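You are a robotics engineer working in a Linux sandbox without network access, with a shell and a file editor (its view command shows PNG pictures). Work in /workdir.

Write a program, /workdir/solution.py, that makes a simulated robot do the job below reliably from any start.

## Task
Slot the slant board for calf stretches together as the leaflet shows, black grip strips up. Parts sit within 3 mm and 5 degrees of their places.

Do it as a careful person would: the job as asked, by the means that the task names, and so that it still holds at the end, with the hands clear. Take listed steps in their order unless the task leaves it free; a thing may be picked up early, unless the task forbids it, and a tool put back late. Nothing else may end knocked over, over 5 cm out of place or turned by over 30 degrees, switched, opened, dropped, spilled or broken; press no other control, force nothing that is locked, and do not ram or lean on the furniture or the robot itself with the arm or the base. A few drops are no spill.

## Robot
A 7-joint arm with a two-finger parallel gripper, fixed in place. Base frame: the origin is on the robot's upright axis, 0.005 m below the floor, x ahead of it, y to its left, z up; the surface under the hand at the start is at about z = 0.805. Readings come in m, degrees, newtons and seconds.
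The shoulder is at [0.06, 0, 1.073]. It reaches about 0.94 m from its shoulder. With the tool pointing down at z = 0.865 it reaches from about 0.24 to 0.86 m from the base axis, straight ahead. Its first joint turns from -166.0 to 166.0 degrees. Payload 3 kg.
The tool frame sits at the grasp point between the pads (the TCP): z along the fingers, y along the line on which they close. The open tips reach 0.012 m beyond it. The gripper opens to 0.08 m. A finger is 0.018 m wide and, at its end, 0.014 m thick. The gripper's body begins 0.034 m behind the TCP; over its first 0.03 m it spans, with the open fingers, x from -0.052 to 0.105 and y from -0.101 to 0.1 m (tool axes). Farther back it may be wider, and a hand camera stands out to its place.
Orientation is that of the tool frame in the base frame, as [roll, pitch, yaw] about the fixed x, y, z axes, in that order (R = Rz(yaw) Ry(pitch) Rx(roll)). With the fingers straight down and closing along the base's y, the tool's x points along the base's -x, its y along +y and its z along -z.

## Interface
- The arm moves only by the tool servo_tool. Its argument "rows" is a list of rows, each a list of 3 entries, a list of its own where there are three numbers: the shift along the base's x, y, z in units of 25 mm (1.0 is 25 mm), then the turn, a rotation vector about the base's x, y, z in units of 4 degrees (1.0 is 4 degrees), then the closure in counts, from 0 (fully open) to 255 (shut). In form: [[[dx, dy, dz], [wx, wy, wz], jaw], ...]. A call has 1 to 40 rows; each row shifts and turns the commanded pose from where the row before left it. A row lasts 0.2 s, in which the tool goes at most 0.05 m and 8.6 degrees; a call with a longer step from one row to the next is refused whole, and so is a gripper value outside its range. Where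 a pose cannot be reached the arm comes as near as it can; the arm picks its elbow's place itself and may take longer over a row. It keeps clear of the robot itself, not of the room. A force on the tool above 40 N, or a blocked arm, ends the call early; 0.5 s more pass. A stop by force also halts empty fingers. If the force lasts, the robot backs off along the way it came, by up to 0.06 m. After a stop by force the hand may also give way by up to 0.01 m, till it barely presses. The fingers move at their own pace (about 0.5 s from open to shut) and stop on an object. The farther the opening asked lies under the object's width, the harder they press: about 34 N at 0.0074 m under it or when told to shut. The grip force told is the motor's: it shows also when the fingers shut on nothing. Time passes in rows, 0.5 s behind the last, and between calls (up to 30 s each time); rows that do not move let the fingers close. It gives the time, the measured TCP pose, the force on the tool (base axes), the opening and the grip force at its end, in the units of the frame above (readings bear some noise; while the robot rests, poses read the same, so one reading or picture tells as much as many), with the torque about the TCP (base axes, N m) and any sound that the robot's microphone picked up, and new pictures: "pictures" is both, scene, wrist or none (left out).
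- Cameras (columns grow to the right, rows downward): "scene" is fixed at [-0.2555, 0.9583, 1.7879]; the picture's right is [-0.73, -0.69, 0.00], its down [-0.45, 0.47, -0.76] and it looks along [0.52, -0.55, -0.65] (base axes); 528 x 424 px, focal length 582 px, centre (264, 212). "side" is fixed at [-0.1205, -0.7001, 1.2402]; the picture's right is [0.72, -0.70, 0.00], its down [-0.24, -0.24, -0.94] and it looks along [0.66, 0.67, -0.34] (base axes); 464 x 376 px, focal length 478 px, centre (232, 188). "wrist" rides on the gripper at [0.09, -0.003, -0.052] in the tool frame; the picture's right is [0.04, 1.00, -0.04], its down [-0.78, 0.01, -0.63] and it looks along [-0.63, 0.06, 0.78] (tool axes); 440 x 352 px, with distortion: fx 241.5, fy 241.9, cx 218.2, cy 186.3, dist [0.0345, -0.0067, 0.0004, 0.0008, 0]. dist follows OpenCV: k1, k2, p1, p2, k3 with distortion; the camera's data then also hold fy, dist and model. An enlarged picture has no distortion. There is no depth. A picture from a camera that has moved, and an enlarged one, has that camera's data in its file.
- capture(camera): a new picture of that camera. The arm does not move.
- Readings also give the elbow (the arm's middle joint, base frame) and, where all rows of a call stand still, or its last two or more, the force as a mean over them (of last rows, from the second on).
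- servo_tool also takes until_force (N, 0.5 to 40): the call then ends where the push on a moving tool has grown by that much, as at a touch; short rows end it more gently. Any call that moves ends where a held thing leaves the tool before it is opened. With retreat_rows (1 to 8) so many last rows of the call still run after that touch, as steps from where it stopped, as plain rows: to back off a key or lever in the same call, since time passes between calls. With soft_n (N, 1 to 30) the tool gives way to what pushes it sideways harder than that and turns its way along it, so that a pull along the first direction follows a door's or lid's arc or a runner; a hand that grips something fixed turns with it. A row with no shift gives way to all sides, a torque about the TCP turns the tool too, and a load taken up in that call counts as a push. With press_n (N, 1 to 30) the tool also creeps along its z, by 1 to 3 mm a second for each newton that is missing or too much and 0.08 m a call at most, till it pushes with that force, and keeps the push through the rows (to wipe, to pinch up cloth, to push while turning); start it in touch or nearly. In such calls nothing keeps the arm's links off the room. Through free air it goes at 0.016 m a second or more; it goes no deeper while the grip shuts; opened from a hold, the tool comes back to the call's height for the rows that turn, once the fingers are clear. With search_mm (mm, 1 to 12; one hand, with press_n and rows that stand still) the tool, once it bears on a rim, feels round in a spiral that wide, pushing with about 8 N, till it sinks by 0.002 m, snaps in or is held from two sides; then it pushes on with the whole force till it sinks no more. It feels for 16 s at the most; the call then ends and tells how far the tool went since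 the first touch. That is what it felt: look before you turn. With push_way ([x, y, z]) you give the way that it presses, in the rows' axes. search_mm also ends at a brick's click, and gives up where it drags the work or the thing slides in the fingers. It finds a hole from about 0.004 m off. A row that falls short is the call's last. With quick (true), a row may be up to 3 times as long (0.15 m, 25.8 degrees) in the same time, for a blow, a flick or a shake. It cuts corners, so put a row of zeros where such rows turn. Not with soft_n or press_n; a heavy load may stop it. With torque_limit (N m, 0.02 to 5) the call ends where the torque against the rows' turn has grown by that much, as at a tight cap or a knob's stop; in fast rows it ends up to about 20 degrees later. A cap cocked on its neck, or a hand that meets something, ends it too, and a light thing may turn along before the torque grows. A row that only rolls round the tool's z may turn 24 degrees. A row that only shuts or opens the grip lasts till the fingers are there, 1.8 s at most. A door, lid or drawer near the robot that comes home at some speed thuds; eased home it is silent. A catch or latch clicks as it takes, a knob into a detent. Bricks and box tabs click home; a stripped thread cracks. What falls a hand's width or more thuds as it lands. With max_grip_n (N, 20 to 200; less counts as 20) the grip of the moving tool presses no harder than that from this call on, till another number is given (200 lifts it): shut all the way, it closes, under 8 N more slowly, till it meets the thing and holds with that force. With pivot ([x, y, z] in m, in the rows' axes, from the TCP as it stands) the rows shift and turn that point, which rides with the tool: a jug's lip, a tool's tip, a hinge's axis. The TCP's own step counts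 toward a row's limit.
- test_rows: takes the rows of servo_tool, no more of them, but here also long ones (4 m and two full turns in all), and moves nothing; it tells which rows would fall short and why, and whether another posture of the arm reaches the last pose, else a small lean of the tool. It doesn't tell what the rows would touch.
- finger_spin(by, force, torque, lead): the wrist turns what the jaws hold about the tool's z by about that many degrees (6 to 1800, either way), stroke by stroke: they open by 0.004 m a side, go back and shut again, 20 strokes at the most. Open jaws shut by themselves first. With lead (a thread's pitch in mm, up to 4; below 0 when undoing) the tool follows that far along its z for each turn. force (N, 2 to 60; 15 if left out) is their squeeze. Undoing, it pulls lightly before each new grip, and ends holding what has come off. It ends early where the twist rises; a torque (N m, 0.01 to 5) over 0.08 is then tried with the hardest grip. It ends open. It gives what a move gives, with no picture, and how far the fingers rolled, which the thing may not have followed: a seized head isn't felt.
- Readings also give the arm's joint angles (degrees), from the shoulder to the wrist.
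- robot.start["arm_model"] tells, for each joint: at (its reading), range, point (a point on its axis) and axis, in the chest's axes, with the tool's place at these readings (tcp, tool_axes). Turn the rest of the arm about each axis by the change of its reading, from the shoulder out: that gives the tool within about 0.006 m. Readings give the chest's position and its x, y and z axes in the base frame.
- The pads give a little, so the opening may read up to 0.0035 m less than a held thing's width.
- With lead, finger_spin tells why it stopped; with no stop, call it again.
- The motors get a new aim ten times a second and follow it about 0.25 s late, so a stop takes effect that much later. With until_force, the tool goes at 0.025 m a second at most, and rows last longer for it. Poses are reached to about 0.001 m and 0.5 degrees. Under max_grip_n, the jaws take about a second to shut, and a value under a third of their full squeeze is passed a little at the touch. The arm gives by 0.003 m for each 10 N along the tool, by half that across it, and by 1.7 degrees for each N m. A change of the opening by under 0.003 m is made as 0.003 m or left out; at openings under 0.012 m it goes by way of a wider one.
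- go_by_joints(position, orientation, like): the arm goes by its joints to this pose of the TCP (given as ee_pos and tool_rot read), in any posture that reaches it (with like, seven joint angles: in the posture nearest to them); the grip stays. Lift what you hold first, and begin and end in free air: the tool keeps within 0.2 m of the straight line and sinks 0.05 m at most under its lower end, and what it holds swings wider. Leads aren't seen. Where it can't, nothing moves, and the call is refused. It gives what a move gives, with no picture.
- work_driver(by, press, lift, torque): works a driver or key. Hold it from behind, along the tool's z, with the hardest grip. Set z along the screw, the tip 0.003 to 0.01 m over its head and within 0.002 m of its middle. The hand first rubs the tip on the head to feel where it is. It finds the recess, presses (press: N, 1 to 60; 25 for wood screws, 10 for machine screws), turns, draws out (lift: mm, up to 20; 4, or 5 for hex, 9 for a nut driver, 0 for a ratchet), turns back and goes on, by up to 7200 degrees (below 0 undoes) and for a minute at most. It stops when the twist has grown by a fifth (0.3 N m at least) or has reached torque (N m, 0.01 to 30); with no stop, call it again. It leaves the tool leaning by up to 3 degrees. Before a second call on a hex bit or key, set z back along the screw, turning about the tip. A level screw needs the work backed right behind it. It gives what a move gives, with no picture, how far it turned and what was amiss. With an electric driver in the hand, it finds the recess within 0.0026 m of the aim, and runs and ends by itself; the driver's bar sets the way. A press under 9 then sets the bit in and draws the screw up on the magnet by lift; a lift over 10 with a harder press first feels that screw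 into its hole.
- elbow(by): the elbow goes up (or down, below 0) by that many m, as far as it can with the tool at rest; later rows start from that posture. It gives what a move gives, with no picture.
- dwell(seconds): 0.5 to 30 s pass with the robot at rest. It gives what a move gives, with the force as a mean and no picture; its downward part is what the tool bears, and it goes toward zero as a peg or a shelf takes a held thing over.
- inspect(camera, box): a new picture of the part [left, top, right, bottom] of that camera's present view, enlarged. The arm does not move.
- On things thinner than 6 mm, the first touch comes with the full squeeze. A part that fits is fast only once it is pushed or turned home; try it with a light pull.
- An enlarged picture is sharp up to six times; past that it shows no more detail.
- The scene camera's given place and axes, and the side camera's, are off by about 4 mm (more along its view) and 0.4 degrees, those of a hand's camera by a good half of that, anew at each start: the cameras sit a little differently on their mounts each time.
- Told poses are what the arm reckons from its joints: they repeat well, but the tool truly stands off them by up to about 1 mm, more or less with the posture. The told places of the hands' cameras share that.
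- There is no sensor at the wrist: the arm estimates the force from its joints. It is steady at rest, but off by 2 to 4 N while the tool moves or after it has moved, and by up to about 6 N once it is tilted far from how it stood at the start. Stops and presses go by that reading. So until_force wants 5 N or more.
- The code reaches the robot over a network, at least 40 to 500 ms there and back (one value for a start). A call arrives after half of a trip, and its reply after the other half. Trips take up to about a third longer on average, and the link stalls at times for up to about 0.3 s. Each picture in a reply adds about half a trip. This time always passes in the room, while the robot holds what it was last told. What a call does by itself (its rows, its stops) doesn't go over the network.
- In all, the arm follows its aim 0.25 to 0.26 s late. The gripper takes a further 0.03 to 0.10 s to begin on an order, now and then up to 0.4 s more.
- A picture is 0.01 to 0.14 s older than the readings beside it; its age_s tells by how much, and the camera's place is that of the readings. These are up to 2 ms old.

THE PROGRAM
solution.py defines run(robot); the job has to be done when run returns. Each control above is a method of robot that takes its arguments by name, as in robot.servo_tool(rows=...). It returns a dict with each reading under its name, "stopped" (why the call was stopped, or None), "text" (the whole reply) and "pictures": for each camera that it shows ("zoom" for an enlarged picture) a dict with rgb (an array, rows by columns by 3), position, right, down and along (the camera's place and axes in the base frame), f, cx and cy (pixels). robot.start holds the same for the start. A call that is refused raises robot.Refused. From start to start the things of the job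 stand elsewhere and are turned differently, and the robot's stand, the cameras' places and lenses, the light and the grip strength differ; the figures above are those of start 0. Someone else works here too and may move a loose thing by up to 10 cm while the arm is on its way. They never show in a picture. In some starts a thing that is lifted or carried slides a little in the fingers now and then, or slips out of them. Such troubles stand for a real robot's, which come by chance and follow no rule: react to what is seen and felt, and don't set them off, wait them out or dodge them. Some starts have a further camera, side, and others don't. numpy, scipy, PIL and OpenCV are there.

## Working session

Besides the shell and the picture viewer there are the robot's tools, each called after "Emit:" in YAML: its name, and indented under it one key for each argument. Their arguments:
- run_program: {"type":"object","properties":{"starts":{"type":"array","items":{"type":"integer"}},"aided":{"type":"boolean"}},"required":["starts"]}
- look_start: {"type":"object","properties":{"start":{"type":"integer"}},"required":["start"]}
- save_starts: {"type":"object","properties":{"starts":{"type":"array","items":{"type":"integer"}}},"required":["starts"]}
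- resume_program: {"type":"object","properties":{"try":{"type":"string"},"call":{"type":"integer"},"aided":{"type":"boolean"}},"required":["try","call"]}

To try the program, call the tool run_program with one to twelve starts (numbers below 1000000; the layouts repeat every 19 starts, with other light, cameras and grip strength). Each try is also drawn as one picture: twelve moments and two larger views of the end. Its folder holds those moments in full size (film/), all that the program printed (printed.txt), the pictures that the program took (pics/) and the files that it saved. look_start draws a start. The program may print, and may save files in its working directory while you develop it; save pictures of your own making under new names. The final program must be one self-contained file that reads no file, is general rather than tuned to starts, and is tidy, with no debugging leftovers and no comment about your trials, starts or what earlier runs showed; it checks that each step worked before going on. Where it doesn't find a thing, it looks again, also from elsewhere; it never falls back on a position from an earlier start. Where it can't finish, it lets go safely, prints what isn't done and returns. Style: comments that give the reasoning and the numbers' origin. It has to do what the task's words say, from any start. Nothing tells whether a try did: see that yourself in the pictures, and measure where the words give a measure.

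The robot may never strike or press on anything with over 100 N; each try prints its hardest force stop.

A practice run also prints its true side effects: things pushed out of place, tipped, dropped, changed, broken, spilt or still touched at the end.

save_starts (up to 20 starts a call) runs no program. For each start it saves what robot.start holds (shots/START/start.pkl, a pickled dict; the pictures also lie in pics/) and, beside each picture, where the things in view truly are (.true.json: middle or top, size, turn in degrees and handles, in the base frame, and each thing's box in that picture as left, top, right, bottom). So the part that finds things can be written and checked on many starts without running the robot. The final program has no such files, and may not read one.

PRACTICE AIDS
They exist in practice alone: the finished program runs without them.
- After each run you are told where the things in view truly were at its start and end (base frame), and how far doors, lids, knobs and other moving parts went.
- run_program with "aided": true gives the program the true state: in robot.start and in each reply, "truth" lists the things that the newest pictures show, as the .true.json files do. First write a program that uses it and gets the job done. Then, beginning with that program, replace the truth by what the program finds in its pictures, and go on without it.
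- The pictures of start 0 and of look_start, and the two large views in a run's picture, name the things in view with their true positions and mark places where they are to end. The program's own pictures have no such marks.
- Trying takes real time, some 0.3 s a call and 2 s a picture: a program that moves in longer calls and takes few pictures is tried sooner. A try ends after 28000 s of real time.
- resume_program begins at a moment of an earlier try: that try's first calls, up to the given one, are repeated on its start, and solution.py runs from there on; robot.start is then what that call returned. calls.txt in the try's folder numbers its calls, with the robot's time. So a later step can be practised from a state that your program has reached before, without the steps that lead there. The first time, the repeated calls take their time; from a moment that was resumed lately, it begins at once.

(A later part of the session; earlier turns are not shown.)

```bash
cd /workdir && cat src/50_scene.py dev/hooks.py dev/x_gate.py
```

```text
# --------------------------------------------------------------------------------------
# What is known of the work place, and the looks that keep it up to date.
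# --------------------------------------------------------------------------------------

class Scene:
    def __init__(self, arm):
        self.arm = arm
        self.plate = self.held = self.desk = None
        self.steps, self.built, self.loose, self.cameras = [], [], [], []
        self.leads = []     # where parts were that are not there any more
        # Each search is made from a little elsewhere than the one before.
        self.offsets = itertools.cycle(np.array([(0, 0, 0), (55, 60, 0), (-40, -50, 0)]))
        # A first guess, good to about 15 mm: the desk is 270 mm below the shoulder.
        self.table, self.scale = arm.shoulder[2] - 270, 1.0

    def others(self, part=None):
        parts = [self.plate, self.held] + self.built + self.loose
        return [other for other in parts if other is not None and other is not part]

    def to_come(self):
        """The parts that are not built in yet, as they will sit."""
        parts = []
        for name, place in self.steps[len(self.built):]:
            parts.append(Part(name, self.plate.pose @ place, self.scale))
            parts[-1].place = place
        return parts

    def lacks(self, part):
        """How many parts like this one are not accounted for."""
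        return (sum(name == part.name for name, _ in self.steps)
                - sum(other.name == part.name for other in self.others()))

    def forget(self, part):
        self.loose.remove(part)
        self.leads.append(part.middle())

    def skyline(self):
        """A height above all parts. The finished board is at most 175 mm high."""
        return 20 + max([self.table + 175] + [part.corners()[:, 2].max() for part in self.others(self.held)])

    def crossing(self, goal):
        """The height at which the hand, and what it holds, get to a pose above all parts."""
        arm, hang = self.arm, 0
        for polar in np.linspace(arm.polar(arm.aim), arm.polar(goal), 5):
            tool = arm.from_polar(polar)
            points = np.r_[carry(tool, hand_points(FULLY_OPEN)),
                           self.held.corners(tool) if self.held else np.zeros((0, 3))]
            hang = max(hang, tool[2, 3] - points[:, 2].min())
        return self.skyline() + hang

    def go(self, goal):
        self.arm.unwind(self.crossing(goal))
        self.arm.travel(goal, self.crossing(goal))

    def hover(self, goal):
        self.go(self.arm.drawn_in(shift(z=max(self.crossing(goal) - goal[2, 3], 0)) @ goal))

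    def pictures_of(self, points, distance):
        """Look down at each point in turn, from the nearer end of the list. The camera
        zigzags, for views from along one line can't tell an edge from a stripe on the desk."""
        arm, views = self.arm, []
        if norm(points[0] - arm.pose[:3, 3]) > norm(points[-1] - arm.pose[:3, 3]):
            points = points[::-1]
        for point, pitch in zip(points, itertools.cycle((12, 28))):
            self.go(arm.viewpoint(point, distance, bearing(point - arm.shoulder), pitch))
            views.append(arm.look(point + box([-220, 220], [-220, 220], [0])))
        return views

    def fixed_views(self, points):
        return [self.arm.look(points, camera) for camera in self.cameras]

    def facing(self, frame):
        """Tool axes, fingers down, with the camera on the robot's side along the frame's x."""
        way = frame[:3, 0] * np.sign(frame[:3, 0] @ (frame[:3, 3] - self.arm.shoulder))
        return tool_axes(bearing(way))

    # ---- the plate and the cameras -------------------------------------------------

    def find_plate(self):
        """Scan an arc in front of the robot; failing that, wider and farther ones."""
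        arm = self.arm
        for reach, azimuths in ((500, range(-20, 81, 20)), (430, range(-90, 121, 21)),
                                (650, range(-90, 121, 15))):
            views = self.pictures_of([carry(shift(*arm.shoulder[:2]) @ turn(azimuth * Z),
                                            [reach, 0, self.table]) for azimuth in azimuths], 520)
            arm.camera.grey = np.median([view.rgb.mean() for view in views])
            plates = []
            for scale in (0.96, 1.04):
                plate = Part("plate", np.eye(4), scale)
                plates += find(plate, at_rest(plate, [Z], views, self.table - FELT), views, [])
            dbg('plates', [(round(p.score, 2), p.pose[:3, 3].round(), p.scale) for p in plates])
            if plates:
                self.plate = max(plates, key=lambda plate: plate.score)
                return
        raise Trouble("the base plate is nowhere to be seen")

    def calibrate(self):
        """Views of the plate from all round give its pose, the kit's scale and the error in
        the camera's told pose; a touch ties the camera's height to the fingertips."""
        arm, plate = self.arm, self.plate
        plate.pose = shift(*plate.pose[:3, 3]) @ turn(bearing(plate.pose[:3, 0]) * Z)
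        azimuth = bearing(plate.pose[:3, 3] - arm.shoulder)
        arm.camera.error, views = np.eye(4), []
        for x, distance, hand, pitch in ((0, 400, 0, 30), (0, 330, -80, 10), (-70, 190, 0, 15),
                                         (70, 190, 0, 15), (0, 330, 0, -10), (0, 260, 90, 15),
                                         (0, 330, 170, 0)):
            goal = arm.viewpoint(carry(plate.pose, x * X), distance, azimuth + hand, pitch)
            arm.travel(goal, self.table + 205 if distance > 200 else 0)
            views.append(arm.look(plate.corners()))
            if len(views) == 1:
                fixed = [arm.look(plate.corners(), Camera(name, picture))
                         for name, picture in arm.robot.start["pictures"].items() if name != "wrist"]
        fit([plate], views, [10, 10, 15, 1e-3, 1e-3, 3], reaches=(12, 8, 8, 5, 3), scale_slack=0.05,
            camera_slack=HAND_CAMERA_SLACK)
        worst = reconcile(plate, views)
        dbg('plate', worst, [round(judge(plate, [v]), 2) for v in views], untwist(plate.pose), plate.scale * 100, untwist(arm.camera.error))
        if worst > 2.5:
            raise Trouble("the base plate has moved while it was measured")
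        touch = shift(*carry(plate.pose, [15, 0, TIP])) @ self.facing(plate.pose @ turn(90 * Z))
        arm.jaw = arm.counts(0)
        self.go(shift(z=15) @ touch)
        met = arm.move(shift(z=-8) @ touch, 10, until_force=6)
        arm.nudge(-2 * Z)
        height = arm.pose[2, 3] - TIP
        dbg('touch', touch[2, 3] - arm.pose[2, 3], arm.force)
        arm.nudge(40 * Z, 100)
        arm.jaw = arm.counts(FULLY_OPEN)
        if not met:
            raise Trouble("the base plate is not where it was seen")
        reconcile(plate, views, height)
        dbg('plate', judge(plate, views), untwist(plate.pose), plate.scale * 100, untwist(arm.camera.error))
        self.scale = plate.scale
        self.table = plate.pose[2, 3] - PLATE[2] * plate.scale
        self.cameras = [view.camera for view in fixed if self.line_up(view)]

    def line_up(self, view):
        """Correct a fixed camera by its view of the plate; it is told some 10 mm off there.

        In a flat view a shift along the slots looks nearly right, so many are tried."""
        plate, camera, results = self.plate, view.camera, []
        camera.grey = 1.1 * view.rgb.mean()
        moves = box(range(-45, 46, 3), range(-45, 46, 3), [0]) @ view.told[:3, :3].T
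        for seen in best(plate, np.array([shift(*move) @ plate.pose for move in moves]), [view], 60):
            told, true = unit(carry(inv(view.told), [seen[:3, 3], plate.pose[:3, 3]]))
            camera.error = turn(np.degrees(np.cross(told, true)))
            fit([plate], [view], 1e-4, reaches=(6, 4, 2.5, 1.5, 1), camera_slack=FIXED_CAMERA_SLACK)
            results.append((judge(plate, [view]), camera.error))
        score, camera.error = max(results, key=lambda result: result[0])
        dbg('camera', camera.name, score, untwist(camera.error), view.id, [k for k, r in enumerate(results) if r[0] > score - 0.05][:5], sum(r[0] > score - 0.05 for r in results))
        return score > SURE

    # ---- the loose parts -----------------------------------------------------------

    def survey(self):
        """Pictures of the desk on both sides of the plate and behind it."""
        desk = shift(*self.plate.pose[:2, 3], self.table + 30) @ self.facing(
            self.plate.pose @ turn(90 * Z)) @ DOWN
        spots = [(30, -700), (30, -580), (30, -460), (30, -340), (20, -220), (190, -90), (190, 0),
                 (190, 90), (0, 220), (0, 340), (0, 460), (0, 580)]
        views = self.pictures_of(carry(desk, [(x, y, 0) for x, y in spots] + next(self.offsets)), 470)
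        self.desk = Desk(views, self.plate, self.table)
        return views

    def bare_desk(self):
        if self.desk.stale and not self.held:
            self.survey()
        return self.desk

    def pictures_round(self, spot):
        along = 75 * unit(np.cross(Z, spot - self.arm.shoulder))
        spot = np.r_[spot[:2], self.table + 30] + next(self.offsets) / 2
        return self.pictures_of([spot - along, spot - along, spot + along, spot + along], 420)

    def search(self):
        """Look for the missing parts where they were last, then all over the desk."""
        while self.leads:
            self.take_stock(self.pictures_round(self.leads.pop()))
        for _ in range(2):
            if any(map(self.lacks, self.to_come())):
                self.take_stock(self.survey())

    def take_stock(self, views):
        """Drop the loose parts that the views show to be gone, and add those that they show."""
        self.loose = [part for part in self.loose if self.refresh(part, views)]
        # The most distinctive parts come first, for what is known can't be mistaken for another.
        models = [Part(name, np.eye(4), self.scale) for name in ("tall rib", "heel bar", "low rib", "slat", "wedge")]
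        for part in filter(self.lacks, models):
            rough = at_rest(part, [Z], views, self.table)
            for guess in find(part, rough, views, self.others(), self.lacks(part)):
                dbg('found', guess.name, True, guess.score, guess.middle(), bearing(guess.pose[:3, 0]), lean(guess.pose), views[0].id)
                if guess.score > CLEAR or self.bears_out(guess):
                    self.loose.append(guess)
        # Any pose at all is slow to search and turns up look-alikes, so each gets a close look.
        for part in filter(self.lacks, models):
            rough = np.r_[at_rest(part, stances(part.name), views, self.table),
                          leaning(part, views, self.table, self.others())]
            for guess in filter(self.lacks, find(part, rough, views, self.others(), self.lacks(part) + 2)):
                dbg('found', guess.name, False, guess.score, guess.middle(), guess.pose[2, :3], views[0].id)
                if self.bears_out(guess):
                    self.loose.append(guess)
                if guess.name == "heel bar" and lean(guess.pose) > 90:
                    # It is the same either way up.
                    guess.pose = guess.pose @ shift(z=-BARS["heel bar"][2] * self.scale) @ turn(180 * X)

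    def bears_out(self, guess):
        """A look-alike may lie among tall things, so the hand keeps well above it. What lies
        out of the arm's reach is of no use."""
        if norm((guess.middle() - self.arm.shoulder)[:2]) > 870:
            return False
        views = self.close_views(guess.middle(), 0, guess.corners(), 400)
        fit([guess], views, 5, self.others())
        dbg('close look', guess.name, judge(guess, views, self.others()), views[0].id)
        return judge(guess, views, self.others()) > CLEAR

    def refresh(self, part, views):
        """Correct a loose part's pose if it is in plain view. False if it is plainly gone."""
        others, top = self.others(part), part.outline()
        top = top[top[:, 2] > top[:, 2].mean()]
        views = [view for view in views if view.shows(top, others).mean() > 0.7]
        if len(views) < 2:
            return True
        seen = part.at(part.pose)
        fit([seen], views, 2, others)
        score = judge(seen, views, others)
        dbg('refresh', part.name, score, untwist(inv(part.pose) @ seen.pose))
        if score > SEEN:
            part.pose = seen.pose
        return score > GONE

    def close_views(self, point, hand, frame_points, distance=240):
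        """Two views of a point, some 25 degrees apart, with the hand turned about as given."""
        arm, views = self.arm, []
        goal = arm.viewpoint(point, max(self.skyline() + 70 - point[2], distance),
                             bearing(point - arm.shoulder) + np.clip(hand, -100, 185), 15)
        for side in (-1, 1):
            self.go(arm.leant_in(goal @ shift(y=0.23 * distance * side), point))
            views.append(arm.look(frame_points))
        return views

    def track(self, part, views, slack=5):
        """Make a loose part's pose exact; if it isn't there any more, it counts as missing.
        Only where the slack isn't enough may the pose change freely."""
        before = part.pose
        for leeway, reach in ((slack, 3), (5, 8)):
            part.pose = before
            fit([part], views, leeway, self.others(part), (reach, 4, 2.5, 1.5, 1, 0.6))
            part.score = judge(part, views, self.others(part))
            if part.score > CLEAR:
                break
        dbg('track', part.name, part.score, untwist(inv(before) @ part.pose), [v.id for v in views])
        if part.score < SEEN:
            self.forget(part)
            raise Trouble(f"the {part.name} is not where it was seen")

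    # ---- the held part and the build -----------------------------------------------

    def measure_hold(self, roll=0.0, cameras=()):
        """Measure how the part sits in the fingers; it may have slid or turned between them.

        The hand's camera sees one half of it; fixed cameras add the other."""
        arm, held = self.arm, self.held
        others = self.others(held)
        views = [arm.look(held.corners(arm.pose), camera) for camera in (None, *cameras)]
        across = abs(held.pose[1, :3]) > 0.7
        # Flat faces lie flat on the pads. A wedge that is held by its edges can rock.
        rock = 7 if held.name == "wedge" and not across[1] else 0.15 + abs(roll) / 5

        def fitted(frame, slide, swing):
            seen = held.at(frame, held=True)
            # Across the jaws it can't move, but the hand stands up to 1 mm off its told pose.
            fit([seen], views, np.r_[np.where(across, 1, slide), np.where(across, swing, rock)],
                others, (5, 3, 2, 1, 0.6))
            seen.score = judge(seen, views, others)
            return seen

        seen = fitted(held.pose, 1.5, 0.8)
        dbg('hold', seen.score, [round(judge(seen, [v], others), 2) for v in views], untwist(inv(held.pose) @ seen.pose), [v.id for v in views])
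        if seen.score < SURE and self.cameras and not cameras:
            self.measure_hold(roll, self.cameras)
            return
        if seen.score < SURE:
            # Most slips are small, but a part that is held by one end may swing right down.
            dice = np.random.default_rng(0)
            slips = dice.normal(size=(40000, 6)) * dice.uniform(0, 1.5, (40000, 1))
            slips *= (7, 0, 10, rock, 20, rock)
            slips[::4, 4] = dice.uniform(-110, 110, 10000)
            scores, least = likeness(held, twists(slips) @ held.pose, views), max(seen.score + 0.08, GONE)
            scores /= 1 + norm(slips, axis=1) / 100
            for count in range(150):
                if seen.score > SURE and count > 15:
                    break
                slip = slips[scores.argmax()]
                scores[norm(slips - slip, axis=1) < 4] = 0
                slid = fitted(twist(slip) @ held.pose, 5, 5)
                if slid.score > max(seen.score, least):
                    seen = slid
                    dbg('SLID', slid.score, untwist(slid.pose @ inv(held.pose)))
        held.pose = seen.pose

    def carriers(self, name):
        below = RIBS if name == "wedge" else ["wedge"] if name in BARS else []
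        return [part for part in self.built if part.name in below]

    def seat(self, name, place):
        """Where a part has to go, by the parts that carry it: they have play in their slots."""
        goal, carriers = self.plate.pose @ place, self.carriers(name)
        if not carriers:
            return goal
        ideal, actual = carry(goal, mates(name, self.scale)), []
        for point in ideal:
            carrier = max(carriers, key=lambda part: depth_in(point, part.solids()))
            actual.append(carry(carrier.pose @ inv(self.plate.pose @ carrier.place), point))
        swing = wrap(bearing(actual[1] - actual[0]) - bearing(ideal[1] - ideal[0]))
        return shift(*np.mean(actual, 0)) @ turn(swing * Z) @ shift(*-ideal.mean(0)) @ goal

    def measure_build(self, views, parts):
        """Update the pose of the build as a whole, then those of the given parts in it."""
        whole = joined([self.plate] + self.built)
        others = [other for other in self.others(self.plate) if other not in self.built]
        fit([whole], views, [5, 5, 1, 0.02, 0.02, 2], others, (7, 4, 2.5, 1.5, 1, 0.6))
        dbg('build', judge(whole, views, others), untwist(inv(self.plate.pose) @ whole.pose), [v.id for v in views])
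        if judge(whole, views, others) < GONE:
            self.find_build(whole)
            raise Trouble("the base plate has moved")
        self.move_build(whole.pose)
        for part in parts:
            seen = part.at(part.pose)
            fit([seen], views, [1, 1, 0.7, 0.5, 0.3, 1], self.others(part), reaches=(2, 1.2, 0.8, 0.6))
            part.score = judge(seen, views, self.others(part))
            if part.score > SEEN:
                part.pose = seen.pose
            dbg('  ', part.name, part.score, untwist(inv(self.plate.pose @ part.place) @ seen.pose))

    def is_home(self, part):
        """Whether measure_build saw the part on its seat. A part that is down to within 2 mm
        can only be in its slots or on its pegs, so sideways the task's own 3 mm will do."""
        error = untwist(inv(self.seat(part.name, part.place)) @ part.pose)
        return part.score > SEEN and (abs(error[:3]) < (3, 3, 2)).all() and norm(error[3:]) < 3

    def move_build(self, plate_pose):
        step = plate_pose @ inv(self.plate.pose)
        for part in [self.plate] + self.built:
            part.pose = step @ part.pose

    def find_build(self, whole):
        """Find the plate, with all that is on it, after it has been pushed across the desk."""
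        plate, others = self.plate, [self.held] if self.held else []
        views = self.pictures_round(plate.middle())
        rough = np.concatenate([resting_poses(plate, view, self.table) for view in views])
        rough = best(plate, rough[norm(middles_of(plate, rough) - plate.middle(), axis=1) < 200], views, 2000)
        # First in line is where it was, for the alarm may have been false.
        rough, most = np.r_[[plate.pose], rough], GONE
        for _ in range(12):
            if len(rough):
                whole.pose = rough[0]
                rough = rough[norm(rough[:, :3, 3] - whole.pose[:3, 3], axis=1) > 8]
                fit([whole], views, [8, 8, 1, 0.02, 0.02, 3], others, (10, 7, 4, 2.5, 1.5, 1))
                dbg('found build', judge(whole, views, others), untwist(inv(plate.pose) @ whole.pose))
                if judge(whole, views, others) > most:
                    most = judge(whole, views, others)
                    self.move_build(whole.pose)

# ---- development hooks ----
import pickle, time, traceback
_LOG = []; _T0 = time.time(); _views = []; _ov = {}; _f = open('trace.txt', 'w')
def dbg(*a):
    print(*[np.round(x, 2) if isinstance(x, (np.ndarray, float, np.floating)) else x for x in a], file=_f, flush=True)
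np.set_printoptions(suppress=True, linewidth=200, legacy='1.25')
class _Spy:
    def __init__(s, r): s.r = r; s.start = r.start; s.Refused = r.Refused; s.n = 0; s.truth = {}
    def __getattr__(s, k):
        def f(**a):
            s.n += 1
            r = getattr(s.r, k)(**a)
            if 'truth' in r and k == 'inspect': _LOG.append((s.n, r['truth']))
            if 'ee_pos' in r:
                extra = [l for l in r['text'].split('\n') if l.split(':')[0] not in ('time_s','ee_pos','tool_rot','wrist_force','wrist_torque','gripper_width','finger_force','joint angles','elbow','chest position','chest axes','mean force',"joints allow a turn about the tool's z of")]
                dbg('   #%d t%.0f' % (s.n, r['time_s']), len(a.get('rows', [])), {q: v for q, v in a.items() if q not in ('rows', 'push_way')} or '', np.array(r['ee_pos']) * 1000, 'F', r['wrist_force'], 'w', round(r['gripper_width'] * 1000, 1), r['finger_force'], 'q', np.array(r['joint angles']).astype(int), *extra)
            return r
        return f
_look = Arm.look
def look(self, *a, **k):
    v = _look(self, *a, **k); v.id = self.robot.n; _views.append((v.id, v.tool, self.opening, _cams.index(v.camera), v.hand)); return v
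Arm.look = look
_send = Arm.send
def send(self, *a, **k):
    r = _send(self, *a, **k); _f.seek(_f.tell() - 1); dbg(' lag', (self.pose - self.aim)[:3, 3].round(1), untwist(self.pose @ inv(self.aim))[3:].round(1)); return r
Arm.send = send
_judge = judge
def judge(part, views, others=(), *a, **k):
    sc = _judge(part, views, others, *a, **k)
    for v in views:
        pts = v.edge_points(part, others)[0]
        _ov.setdefault(getattr(v, 'id', 0), []).append((part.name, part.held, part.pose, part.scale, sc, v.project(carry(part.stretched(v.tool), pts)).astype('f2')))
    return sc
RESUME = None
import io
class _P(pickle.Pickler):
    def persistent_id(s, o):
        if isinstance(o, _Spy): return ('spy',)
        if isinstance(o, Shape): return ('shape', [k for k, v in SHAPES.items() if v is o][0])
        if isinstance(o, type) and globals().get(o.__name__) is o and (o.__module__ == Job.__module__ or o is Move): return ('class', o.__name__)
_step = Job.step
def step(self):
    dbg('=====', self.scene.to_come()[0].name, len(self.scene.built), 'held' if self.scene.held else '', self.arm.robot.n, 'cpu %.0f' % time.process_time())
    with open('state_%d.pkl' % self.arm.robot.n, 'wb') as f: _P(f).dump(self.__dict__)
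    return _step(self)
Job.step = step
_prepare = Job.prepare
def prepare(self):
    if not RESUME: return _prepare(self)
    spy = self.arm.robot
    class U(pickle.Unpickler):
        def persistent_load(s, p): return spy if p[0] == 'spy' else SHAPES[p[1]] if p[0] == 'shape' else globals()[p[1]]
    self.__dict__.update(U(io.BytesIO(_STATE)).load()); spy.n = RESUME; self.planner.__dict__.setdefault("touched", []); self.arm.take(spy.start); _cams[:] = [self.arm.camera] + self.scene.cameras
Job.prepare = prepare
_ainit = Arm.__init__
def _arminit(self, robot):
    if RESUME: self.robot = robot; self.shoulder = np.array([60, 0, 1073.])
    else: _ainit(self, robot)
Arm.__init__ = _arminit
_run = run
def run(robot):
    spy = _Spy(robot)
    try: _run(spy)
    except Exception: dbg(traceback.format_exc()); raise
    finally:
        dbg('real', time.time() - _T0, 'cpu', time.process_time())
        pickle.dump(dict(truth=_LOG, views=_views, ov=_ov, cam=[(c.error, c.grey) for c in _cams]), open('log.pkl', 'wb'))
_cams = []; _ci = Camera.__init__
def _cinit(self, *a): _ci(self, *a); _cams.append(self)
Camera.__init__ = _cinit
_work0 = Job.work
def _work1(self):
    if RESUME: self.prepare()
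    return _work0(self)
Job.work = _work1

def helix(arm, entry, advance, rx, ry, rows=38, per=8):
    n = np.arange(1, rows + 1); k = np.interp(n, [0, 2, rows - 6, rows], [0, 1, 1, 0]); a = 2 * np.pi * n / per
    return arm.send([shift(*(entry.seat[:3, :3] @ v)) @ arm.aim for v in np.c_[rx * k * np.cos(a), ry * k * np.sin(a), -advance * n / rows]])
def trial(self, dx, dy, method):
    arm, scene = self.arm, self.scene
    entry, views = self.entry(), []
    for side in (-1, 1):
        arm.move(shift(*40 * side * entry.seat[:3, 1]) @ shift(z=entry.gates[0] + 20) @ entry.seat @ entry.grip.frame, 100)
        views.append(arm.look(scene.plate.corners()))
    scene.measure_build(views, scene.carriers('wedge'))
    entry = self.entry(); arm.move(entry.tool(entry.gates[0] + 40)); arm.move(entry.tool(entry.gates[0] + 22), 60)
    before = scene.held.pose; scene.measure_hold(self.move.grip.roll, scene.cameras)
    turned = untwist(inv(before) @ scene.held.pose)[4]
    entry = self.entry(); entry = Entry(scene.to_come()[0], entry.seat @ shift(dx, dy), entry.grip, 'x'); up = entry.up
    clear = entry.gates[0] + 1.5; g = 42.5 * scene.scale; low = 46 * scene.scale
    arm.move(entry.tool(clear + 12), 25); arm.move(entry.tool(clear), 20)
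    arm.settle(entry.tool(clear), carry(inv(entry.grip.frame), entry.mates), up)
    out = []
    def at(w):
        p = ((carry(arm.pose @ inv(entry.grip.frame), entry.mates) - carry(entry.seat, entry.mates)) @ entry.seat[:3, :3]).mean(0) + (dx, dy, -g)
        out.append('%s %.1f(%.1f)' % (w, p[2], entry.height(arm.pose) - entry.height(arm.aim))); return p
    at('c'); arm.stir(-up, 3.5, 1.8); at('s')
    for _ in range(3):
        if entry.height(arm.aim) > low + 3: arm.nudge((low + 0.5 - entry.height(arm.aim)) * up, 15, until_force=7)
    if at('n')[2] < 10:
        for adv, rx, ry, rows in method:
            helix(arm, entry, adv, rx, ry, rows); at('h')
        arm.nudge(-3 * up, 8)
    p = at('e')
    dbg('TRIAL', dx, dy, method[-1][1:3], 'turned %.1f' % turned, *out, 'IN' if p[2] < -3 else 'STUCK')
    rise = entry.gates[0] + 3 - entry.height(arm.aim)
    helix(arm, entry, -rise, 1.2, 1.2, max(int(rise), 10), 4); arm.nudge(17 * up)
def work(self):
    self.prepare(); scene = self.scene
    scene.hover(self.entry().tool(0)); scene.measure_hold()
    try:
        for t in TRIALS: trial(self, *t)
    except Trouble as e: dbg('TROUBLE', e)
    return True
Job.work = work; Job.leave = lambda self: None; Scene.find_build = lambda *a: None
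A = [(3, 1.5, 1.8, 24), (3.8, 1.8, 1.8, 38)]; B = [(3, 1.5, 1.8, 24), (3.8, 3.8, 2, 38)]
TRIALS = [(dx, 0, m) for dx in (0, -1.3, 1.3, -2.6, 2.6) for m in (A, B)]
```

```bash
cd /workdir && cat dev/tr.sh dev/slot.py; sed -n 1,60p runs/037_start126/trace.txt | cut -c1-220
```

```text
#!/bin/bash
# tr.sh RUN FROMPATTERN [N]  : compact trace
sed -n "/$2/,\$p" /workdir/runs/$1/trace.txt | sed -E 's/ q \[[^]]*\]//; s/ +/ /g; s/\[ /[/g; s/the force on the tool changed by as much as was asked; the commanded pose now lies on the row.s line, as far along as the tool got/TOUCH/' | cut -c1-${4:-330} | head -${3:-60}
import re,glob,sys,collections
C=collections.defaultdict(collections.Counter)
for f in sorted(glob.glob('/workdir/runs/0*/trace.txt')):
    r=f.split('/')[-2]
    if r<sys.argv[1]: continue
    name=None; cur=None
    for l in list(open(f))+['===== x 0']:
        if l.startswith('====='):
            if cur:
                n=sum(x[0]=='l' for x in cur); C[name][n]+=1
                if n>1 and name.startswith(sys.argv[2]): print(r,name,' '.join(cur))
            name=re.sub(r' held.*| \d+ cpu.*','',l[6:].strip()); name=name.strip(); name=name if 'wedge' in name else name[:-2]; cur=None
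        elif l.startswith('settled'): cur=[]
        elif cur is not None and re.match(r'(stirred|lowered) ',l) and 'aim' in l:
            v=[float(x) for x in re.search(r'\[([^\]]*)\]',l)[1].split()]; cur.append('%s%.0f(%.1f)'%(l[0],(v[2]+v[5])/2,v[0]))
for k,v in C.items(): print(k,sorted(v.items()))
   #162 t293 36  [ 380.3  493.6 1108.9] F [2.2, -0.5, -2.3] w 12.5 26.6 q [ 34  12  31  98 -24  82 -54] lag [0.6 0.6 1.3] [-0.  -0.4 -0.2]
hold 0.93 [0.93] [ 0.08 -0.04 -0.19  0.    0.13 -0.01] [163]
   #164 t295 6  [ 348.   469.3 1011.6] F [1.6, -0.2, -3.0] w 12.5 27.3 q [ 33  10  31 114 -25  68 -49] lag [ 0.5 -0.   0.6] [ 0.1 -0.   0.1]
   #166 t297 4  [ 411.5  517.6 1011.4] F [0.6, -1.8, -2.7] w 12.5 26.8 q [ 36  23  29  97 -30  73 -51] lag [-0.1  0.4  0.4] [ 0.1 -0.   0.1]
build 0.78 [-0.08 -0.02  0.55 -0.    0.    0.03] [165, 167]
   tall rib 0.9 [ 0.94 -0.22  0.01  0.14  0.15 -0.09]
   low rib 0.86 [-0.01  0.26 -0.08 -0.21 -0.05 -0.76]
   #168 t298 2  [ 379.8  493.1 1031.6] F [0.5, -1.3, -3.1] w 12.5 27.0 q [ 34  15  30 105 -26  73 -51] lag [ 0.4 -0.2 -0. ] [ 0.1  0.1 -0.1]
   #169 t299 2  [ 379.2  493.6 1014.7] F [1.9, -0.6, -3.8] w 12.5 27.2 q [ 34  16  30 106 -27  71 -50] lag [-0.2  0.3  1.1] [ 0.1 -0.   0. ]
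hold 0.89 [0.96, 0.81, 0.89] [-0.33 -0.29 -0.68 -0.09 -0.35 -0.02] [170, 171, 172]
   #173 t301 2  [ 379.8  493.4 1005.5] F [1.2, -0.4, -2.6] w 12.5 26.5 q [ 34  17  30 106 -28  70 -49] lag [-0.3  0.6 -0.2] [-0.2 -0.1  0. ]
   #174 t302 4  [380.4 493.  994.4] F [0.5, -1.3, -3.2] w 12.5 27.0 q [ 34  18  30 107 -28  69 -49] lag [0.3 0.2 0.7] [-0.3 -0.2  0. ]
   #175 t308 26  [379.9 493.1 990.8] F [0.8, -2.5, -1.9] w 12.5 26.7 q [ 34  18  30 107 -28  68 -48] lag [-0.2  0.3  0.6] [-0.2  0.1 -0.1]
   #176 t311 13 {'until_force': 7} [379.3 492.8 952.7] F [1.5, -1.2, 0.7] w 12.5 27.0 q [ 35  21  29 109 -31  64 -46] lag [-0.8  0.   1.1] [-0.2 -0.3  0. ]
   #177 t317 24  [379.5 493.2 950.5] F [0.8, -0.3, -1.2] w 12.5 26.8 q [ 35  21  29 109 -31  64 -46] lag [-0.6  0.4  1.9] [-0.2 -0.1  0. ]
   #178 t325 38  [379.6 492.9 947.1] F [-1.0, -3.6, 1.4] w 12.5 26.9 q [ 35  22  28 109 -31  64 -46] lag [-0.5  0.1  2.3] [-0.  -0.  -0.1]
   #179 t326 2  [379.3 493.4 946.7] F [-1.0, -3.3, 5.7] w 12.5 27.5 q [ 35  22  28 109 -31  64 -45] lag [-0.8  0.6  4.9] [-0.3 -0.2 -0.1]
TRIAL 0 0 (1.8, 1.8) turned -0.3 c 46.9(0.7) s 43.3(0.6) n 5.2(1.0) h 3.0(1.8) h -0.4(2.3) e -0.8(4.8) STUCK
   #180 t334 40  [380.9 492.9 982.5] F [-0.2, -0.3, -8.3] w 12.5 26.7 q [ 34  18  29 108 -29  66 -48]
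   #181 t338 13  [380.1 494.2 995.5] F [0.0, 0.6, -8.8] w 12.5 26.9 q [ 34  18  30 107 -28  68 -49] lag [0.  1.4 0.3] [0.1 0.  0.2]
   #182 t339 4  [ 380.6  494.2 1012.4] F [0.8, 0.8, -8.1] w 12.8 26.7 q [ 34  17  30 106 -27  70 -50] lag [0.5 1.4 0.2] [ 0.1 -0.   0.1]
   #183 t340 2  [ 348.3  469.8 1012.6] F [0.4, -1.1, -5.8] w 12.8 27.2 q [ 33  10  31 114 -25  68 -49] lag [0.3 1.  0.4] [-0.3 -0.1  0.2]
   #185 t342 5  [ 412.1  517.7 1012.4] F [1.7, -1.5, -5.6] w 12.5 26.5 q [ 35  23  29  97 -30  73 -51] lag [0.  1.  0.2] [0.1 0.2 0.3]
build 0.23 [-0.91  1.06  1.09  0.   -0.    0.2 ] [184, 186]
TROUBLE the base plate has moved
real 96.24 cpu 1.12
```

```bash
cd /workdir && cat src/30_vision.py
```

```text
# --------------------------------------------------------------------------------------
# Seeing: a coarse search by edges and colours, then a fit of the model's edges.
# --------------------------------------------------------------------------------------

class Part:
    """A part of the kit. Its pose is in the base frame or, while held, in the tool's."""

    def __init__(self, name, frame, scale, held=False):
        self.name, self.pose, self.scale, self.held = name, frame, scale, held
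        self.shape = SHAPES[name]
        self.score = 0.0
        self.place = None           # its pose on the plate, once that is settled
        self.set_aside = False      # whether the robot has put it where it lies

    def at(self, frame, held=False):
        return Part(self.name, frame, self.scale, held)

    def stretched(self, tool=None):
        """The pose with the scale in it: from nominal sizes to the base frame."""
        frame = tool @ self.pose if self.held else self.pose
        return frame @ np.diag([self.scale] * 3 + [1])

    def solids(self, tool=None, pegs=False):
        back = inv(self.stretched(tool)) * self.scale
        return [planes @ back for planes in self.shape.solids + pegs * self.shape.pegs]

    def outline(self, count=60):
        return carry(self.stretched(), np.r_[thinned(self.shape.edges, count)[:, :3], self.shape.corners])

    def corners(self, tool=None):
        return carry(self.stretched(tool), self.shape.corners)

    def middle(self):
        corners = self.shape.corners
        return carry(self.stretched(), (corners.min(0) + corners.max(0)) / 2)


def joined(parts):
    """The parts as one, in the frame of the first."""
    whole = parts[0].at(parts[0].pose)
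    whole.shape = shape = Shape()
    for part in parts:
        frame, rows = inv(whole.stretched()) @ part.stretched(), part.shape.edges
        vectors = (rows[:, 3:15].reshape(-1, 3) @ frame[:3, :3].T).reshape(-1, 12)
        shape.edges = np.r_[shape.edges, np.c_[carry(frame, rows[:, :3]), vectors, rows[:, 15:]]]
        shape.solids += [planes @ inv(frame) for planes in part.shape.solids]
    return whole


def ramp(values, zero, one):
    return np.clip((values - zero) / (one - zero), 0, 1)


def thinned(rows, count):
    return rows[np.linspace(0, len(rows) - 1, count).round().astype(int)]


def sample(image, pixels, how=cv2.INTER_LINEAR):
    """The image at an array of (column, row), of any shape."""
    flat = pixels.reshape(len(pixels), -1, 2).astype(np.float32)
    values = cv2.remap(image, flat, None, how, borderMode=cv2.BORDER_REPLICATE)
    return values.reshape(pixels.shape[:-1] + image.shape[2:])


# How far the cameras may sit off their told poses, along and about their own axes.
HAND_CAMERA_SLACK = [2.5, 2.5, 5, 0.3, 0.3, 0.3]
FIXED_CAMERA_SLACK = [4, 4, 15, 0.4, 0.4, 0.4]


class Camera:
    """A camera's lens, how it sits off its told pose, and the mean grey of its pictures."""

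    def __init__(self, name="wrist", picture=None):
        self.name = name
        self.lens = picture and {key: value for key, value in picture.items() if key != "rgb"}
        self.size = picture and np.array(picture["rgb"].shape[1::-1])
        self.error = np.eye(4)
        self.grey = 128.0

    def crop(self, points):
        """The box of pixels that frames the points, given in the camera's frame."""
        lens, size = self.lens, self.size
        ratio = np.clip(points[:, :2] / np.maximum(points[:, 2:], 1), -1.3, 1.3)
        bulge = 1 + lens.get("dist", [0])[0] * dot(ratio, ratio)[:, None]
        pixels = ratio * bulge * lens["f"] + (lens["cx"], lens["cy"])
        low, high = np.clip([pixels.min(0) - 8, pixels.max(0) + 8], 0, size)
        half = size * np.clip(((high - low) / size).max(), 0.2, 1) / 2
        middle = np.clip((low + high) / 2, half, size - half)
        return [int(value) for value in (*(middle - half), *(middle + half))]


def camera_pose(picture):
    axes = np.c_[picture["right"], picture["down"], picture["along"]]
    return pose(Rotation.from_matrix(axes).as_matrix(), 1000 * np.array(picture["position"]))


class View:
    """An enlarged (so undistorted) picture, with the hand's state when it was taken."""

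    DIRECTIONS = 8
    # Brightness and two colour differences. Colour counts more, as shadows have none.
    OPPONENT = np.array([[1 / 3, 1 / 3, 1 / 3], [0.9, -0.9, 0], [0.4, 0.4, -0.8]], np.float32)

    def __init__(self, picture, camera, tool, robot_blocks, distance=470.0):
        self.camera, self.tool, self.distance = camera, tool, distance
        self.told = camera_pose(picture)
        self.focal = picture["f"]
        self.centre = np.array([picture["cx"], picture["cy"]]) - 0.5
        self.rgb = cv2.GaussianBlur(np.asarray(picture["rgb"], np.float32), (0, 0), 0.6)
        self.size = np.array(self.rgb.shape[1::-1])
        self.hand = [hull(block) for block in robot_blocks]
        self.maps, self.segments = {}, None

    @property
    def pose(self):
        return self.told @ self.camera.error

    @property
    def eye(self):
        return self.pose[:3, 3]

    def project(self, points):
        local = carry(inv(self.pose), points)
        return local[..., :2] / np.maximum(local[..., 2:], 1) * self.focal + self.centre

    def rays(self, pixels):
        flat = (pixels - self.centre) / self.focal
        return unit(np.concatenate([flat, 1 + 0 * flat[..., :1]], -1) @ self.pose[:3, :3].T)

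    def meet(self, rays, height):
        return self.eye + rays * (height - self.eye[2]) / rays[..., 2:]

    def frames(self, pixels, margin=3):
        return ((pixels > margin) & (pixels < self.size - 1 - margin)).all(-1)

    def shows(self, points, others=()):
        """Which points are in the picture, behind neither the hand nor the other parts."""
        result = self.frames(self.project(points))
        result[result] = ~hidden(points[result], self.eye, self.hand, skin=-2.5)
        solids = [planes for other in others for planes in other.solids(self.tool)]
        result[result] = ~hidden(points[result], self.eye, solids, skin=-0.3)
        return result

    def edge_points(self, part, others=()):
        """Shape.edges_from for this picture; the points are still in the part's frame."""
        frame = part.stretched(self.tool)
        rows = part.shape.edges_from(carry(inv(frame), self.eye))
        shows = self.shows(carry(frame, rows[0]), [o for o in others if o is not part])
        return [row[shows] for row in rows]

    def colours(self, rgb):
        """How well pixels go with each of the kit's four colours, from 0 to 1.

        The bounds are wide, for the light, the camera and the wood all vary."""
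        red, green, blue = np.moveaxis(np.log(rgb + 8), -1, 0)
        bright = (red + green + blue) / 3 - np.log(self.camera.grey)
        walnut = ramp(red - green, 0.06, 0.16) * ramp(bright, 0.1, -0.2)
        pale = ramp(bright, -0.6, -0.25) * ramp(red - blue, 0.02, 0.17)
        teal = ramp(green - red, 0.05, 0.25) * ramp(abs(green - blue), 0.45, 0.25)
        black = ramp(bright, -0.05, -0.35) * ramp(abs(red - blue), 0.7, 0.45)
        return np.array([walnut * ramp(red - blue, 0.25, 0.42), pale, teal, black])

    def look_up(self, x, y, layers, cell):
        """Read coarse maps of the picture, whose pixels are `cell` mm wide at its subject,
        along the rays (x, y, 1). The first layers tell how near an edge of each direction
        is, the next ones the colours. Also returns where the picture is clear."""
        shrink = max(round(cell * self.focal / self.distance), 1)
        if shrink not in self.maps:
            rgb = cv2.resize(self.rgb, None, fx=1 / shrink, fy=1 / shrink, interpolation=cv2.INTER_AREA)
            tone = np.log(rgb + 15) @ self.OPPONENT.T
            by_x, by_y = cv2.Sobel(tone, -1, 1, 0) / 4, cv2.Sobel(tone, -1, 0, 1) / 4
            cosine, sine = dot(by_x, by_x) - dot(by_y, by_y), 2 * dot(by_x, by_y)
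            power = np.hypot(cosine, sine)
            # Wood grain gives steps of up to 10 %, which count half.
            strength, normal = power / (power + 0.1 ** 2), np.arctan2(sine, cosine) / 2
            edges = [strength * np.sin(normal - k * np.pi / self.DIRECTIONS) ** 8
                     for k in range(self.DIRECTIONS)]
            edges = [cv2.GaussianBlur(cv2.dilate(edge, None), (0, 0), 0.8) for edge in edges]
            clear = np.pad(np.ones(np.subtract(power.shape, 2), np.uint8), 1)
            self.maps[shrink] = np.r_[edges, self.colours(rgb)].astype(np.float32) * clear, clear
        maps, clear = self.maps[shrink]
        column, row = (np.clip((ray * self.focal + centre + 0.5) / shrink, 0, size - 1).astype(np.int32)
                       for ray, centre, size in zip((x, y), self.centre.tolist(), clear.shape[::-1]))
        index = row * clear.shape[1] + column
        return maps.take(index + layers * clear.size), clear.take(index)

    def direction(self, x, y):
        """The layer for edges that run along (x, y)."""
        return np.rint(np.arctan2(y, x) * (self.DIRECTIONS / np.pi)).astype(np.int32) % self.DIRECTIONS


def likeness(part, frames, views):
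    """How well the views go with the part in each of many poses, roughly, from 0 to 1."""
    if len(frames) > 5000:
        return np.concatenate([likeness(part, some, views) for some in np.array_split(frames, 2)])
    # The plate is sought before its size is known, so on coarser maps.
    shape, cell = part.shape, 4.0 if part.name == "plate" else 2.0
    rows = np.concatenate([thinned(shape.edges[shape.edges[:, -1] == kind], 28)
                           for kind in (LONG, SHORT)]).astype(np.float32)
    points, tangents, face_a, face_b = np.split(rows[:, :12], 4, axis=1)
    patches, normals = np.split(shape.patches.astype(np.float32), 2, axis=1)
    # Half a view with nothing in it is counted in, so that more views make a pose likelier.
    total, seen = np.zeros(len(frames)), 0.5
    for view in views if len(frames) else ():
        local = (inv(view.pose) @ (view.tool if part.held else np.eye(4)) @ frames).astype(np.float32)
        axes, places = local[:, :3, :3], local[:, :3, 3:] / np.float32(part.scale)
        eyes = -(axes * places).sum(1)

        def turned(vectors):
            return (axes.reshape(-1, 3) @ vectors.T).reshape(len(frames), 3, -1)

        def rays(points):
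            x, y, z = np.moveaxis(turned(points) + places, 1, 0)
            return x / np.maximum(z, 1), y / np.maximum(z, 1)

        x, y = rays(points)
        along = turned(tangents)
        layers = view.direction(along[:, 0] - x * along[:, 2], along[:, 1] - y * along[:, 2])
        near, clear = view.look_up(x, y, layers, cell)
        shows = clear & ((eyes @ face_a.T > dot(points, face_a)) | (eyes @ face_b.T > dot(points, face_b)))
        sums, counts = (values.reshape(len(frames), 2, -1).sum(2) for values in (near * shows, shows))
        score, share = np.sqrt((sums / (counts + 1)).prod(1)), clear.mean(1) ** 2
        agree, clear = view.look_up(*rays(patches), View.DIRECTIONS + shape.colours, cell)
        shows = clear & (eyes @ normals.T - dot(patches, normals) > 0.25 * view.distance)
        for colour in set(shape.colours):
            some = shows & (shape.colours == colour)
            score *= ((agree * some).sum(1) + 1) / (some.sum(1) + 1)
        total, seen = total + share * score, seen + share
    return total / seen


class Match:
    """Edges of the picture that lie within `reach` pixels of a part's edge points."""

    def __init__(self, view, part, others, reach_mm, least_reach=2.0):
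        self.view, self.part = view, part
        points, tangents, dark, self.kinds = view.edge_points(part, others)
        self.points = points
        if not len(points):
            return
        frame = part.stretched(view.tool)
        places = carry(frame, points)
        pixels = view.project(places)
        along = unit(view.project(carry(frame, points + 0.1 * tangents)) - pixels)
        self.normals = normals = along[:, ::-1] * (1, -1)
        darker = np.sign(dot(view.project(carry(frame, points + 0.1 * dark)) - pixels, normals))
        self.per_mm = view.focal / norm(places - view.eye, axis=1)
        reach = np.clip(reach_mm * self.per_mm, least_reach, 40)[:, None]
        self.reach = reach[:, 0]
        steps = np.arange(-np.ceil(reach.max()) - 1, np.ceil(reach.max()) + 1.1, 0.5)
        # Three parallel cuts across each edge point, averaged against the grain.
        cuts = (pixels[:, None, None] + steps[:, None, None] * normals[:, None, None]
                + np.array([[-1.5], [0], [1.5]]) * along[:, None, None])
        profile = sample(view.rgb, cuts, cv2.INTER_CUBIC).mean(2) @ View.OPPONENT.T
        change = profile[:, 2:] - profile[:, :-2]
        size = norm(change, axis=2)
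        before, here, after = size[:, :-2], size[:, 1:-1], size[:, 2:]
        contrast = here / (profile[:, 2:-2, 0] + 40)
        peak = (here >= before) & (here > after) & (abs(steps[2:-2]) <= reach)
        peak &= change[:, 1:-1, 0] * darker[:, None] <= 0
        merit = peak * contrast ** 0.7 * np.exp(-(steps[2:-2] / reach) ** 2)
        best = np.arange(len(points)), merit.argmax(1)
        curve = np.minimum(before[best] - 2 * here[best] + after[best], -1e-6)
        self.offsets = steps[2:-2][best[1]] + np.clip(
            0.25 * (before[best] - after[best]) / curve, -0.5, 0.5)
        self.pixels = pixels + self.offsets[:, None] * normals
        # Below 1 % a pixel an edge is lost in the camera's grain.
        self.weights = peak[best] * ramp(contrast[best], 0.008, 0.05)

    def errors(self):
        """Distances to the matched edges in pixels, and how they change with the part's
        pose, the camera's pose and the scale."""
        view, part = self.view, self.part
        to_camera = inv(view.pose) @ part.stretched(view.tool)
        local = carry(to_camera, self.points)
        ratio = local[:, :2] / local[:, 2:]
        errors = dot(ratio * view.focal + view.centre - self.pixels, self.normals)
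        slope = np.c_[self.normals, -dot(ratio, self.normals)] * view.focal / local[:, 2:]
        own = slope @ to_camera[:3, :3] / part.scale
        by_part = np.c_[own, np.radians(np.cross(self.points * part.scale, own))]
        by_camera = -np.c_[slope, np.radians(np.cross(local, slope))]
        return errors, by_part, by_camera, dot(own, self.points)


def fit(parts, views, slack, others=(), reaches=(4, 2.5, 1.5, 1, 0.6), camera_slack=None,
        scale_slack=1e-6):
    """Move the parts until their edges lie on those in the pictures.

    slack says how far each part may be from its pose, along and about its own axes. With
    camera_slack, the camera of the last view is corrected too; with scale_slack, the scale."""
    count, camera = len(parts), views[-1].camera
    firsts = [part.pose for part in parts]
    first_error, first_scale = camera.error, parts[0].scale
    stiffness = 1 / np.r_[np.broadcast_to(slack, (count, 6)).ravel(),
                          camera_slack or [1e-4] * 6, scale_slack] ** 2
    everything = list(parts) + [other for other in others if other not in parts]
    for reach in reaches:
        matches = [(k, Match(view, part, everything, reach))
                   for k, part in enumerate(parts) for view in views]
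        for _ in range(4):
            gone = [untwist(inv(first) @ part.pose) for first, part in zip(firsts, parts)]
            gone += [untwist(inv(first_error) @ camera.error), [parts[0].scale - first_scale]]
            curvature, gradient = np.diag(stiffness), stiffness * np.concatenate(gone)
            for k, match in matches:
                if len(match.points):
                    errors, by_part, by_camera, by_scale = match.errors()
                    slopes = np.c_[by_part, by_camera * (match.view.camera is camera), by_scale]
                    # Cauchy weights: a point that has caught a foreign edge counts little.
                    weights = match.weights / (1 + (4 * errors / match.reach) ** 2)
                    # However sharp the picture, the model is no better than some 0.3 mm,
                    # and some ten neighbouring points share their error.
                    weights = 0.1 * weights / (0.5 ** 2 + (0.3 * match.per_mm) ** 2)
                    columns = np.r_[6 * k:6 * k + 6, 6 * count:6 * count + 7]
                    curvature[np.ix_(columns, columns)] += slopes.T * weights @ slopes
                    gradient[columns] += slopes.T @ (weights * errors)
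            step = -np.linalg.solve(curvature, gradient)
            for k, part in enumerate(parts):
                part.pose = part.pose @ twist(step[6 * k:6 * k + 6])
                part.scale += step[-1]
            if camera_slack:
                camera.error = camera.error @ twist(step[-7:-1])


# Scores of judge(): a true pose gets 0.6 to 0.95, an empty place about 0.2.
SURE, SEEN, GONE = 0.7, 0.5, 0.38


def judge(part, views, others=()):
    """How well the pictures bear out the part's pose, from 0 to 1: by the shares of each
    kind of edge point that have an edge within 0.5 mm (or a pixel)."""
    hits = {LONG: [], SHORT: [], ROUND: []}
    for view in views:
        match = Match(view, part, others, 2, least_reach=3.5)
        if len(match.points):
            near = abs(match.offsets) < np.maximum(0.5 * match.per_mm, 0.8)
            for kind in hits:
                hits[kind] += list((near * ramp(match.weights, 0, 0.5))[match.kinds == kind])
    # A handful of points could match anything, so each kind starts with a few misses.
    shares = [sum(some) / (len(some) + 3) for some in hits.values() if len(some) > 5]
    return np.prod(shares) ** (1 / len(shares)) if shares else 0.0


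def reconcile(plate, views, height=None):
    """Set the plate's pose, its scale and the error of the hand's camera so that the views
    agree. The plate's height may be given. Returns how far the worst view is still off.

    Each posture of the arm has its own error, so each view is first fitted alone, and then
    all count alike. A small tilt of the hand that they share is allowed for."""
    sightings = {}
    for view in views:
        seen = plate.at(plate.pose)
        fit([seen], [view], [2, 2, 2, 0.5, 0.5, 0.5], reaches=(3, 2, 1.5, 1, 0.6))
        if judge(seen, [view]) > SURE:
            sightings[view] = inv(view.pose) @ seen.pose
    if len(sightings) < len(views) - 2:
        return np.inf

    def unpack(values):
        frame = shift(*values[:3]) @ plate.pose @ turn(values[3] * Z)
        return frame, 1 + values[4] / 100, twist(values[5:11]), np.r_[values[11:], 0]

    def misses(values):
        frame, growth, error, tilt = unpack(values)
        return np.array([untwist(inv(frame) @ turn_about(view.tool[:3, 3], tilt) @ view.told @ error
                                 @ pose(seen[:3, :3], growth * seen[:3, 3]))
                         for view, seen in sightings.items()])

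    def residuals(values):
        # The arm's poses scatter by some 0.3 mm and 0.07 degrees; one view tells the plate's
        # tilt to 0.2 degrees.
        return np.r_[(misses(values) / [0.3, 0.3, 0.4, 0.2, 0.2, 0.07]).ravel(),
                     values[5:] / np.r_[HAND_CAMERA_SLACK, 0.15, 0.15],
                     0 if height is None else (plate.pose[2, 3] + values[2] - height) / 0.1]

    values = least_squares(residuals, np.zeros(13)).x
    worst = norm(misses(values)[:, :3], axis=1).max()
    plate.pose, growth, views[0].camera.error, _ = unpack(values)
    plate.scale *= growth
    return worst


def clash(part, others):
    """Whether the part takes up the same room as one of the others."""
    for other in others:
        for a, b in ((part, other), (other, part)):
            points, normals = np.split(a.shape.patches, 2, axis=1)
            if (depth_in(carry(a.stretched(), points - 4 * normals), b.solids()) > -2).mean() > 0.1:
                return True
    return False



def lies_over(part, other):
    """Whether some of the part is straight above the other, by more than a graze."""
    enter, _ = passage(part.outline(200), -Z, other.solids())
    return part is not other and ((enter > -3) & (enter < 300)).sum() > 10
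```

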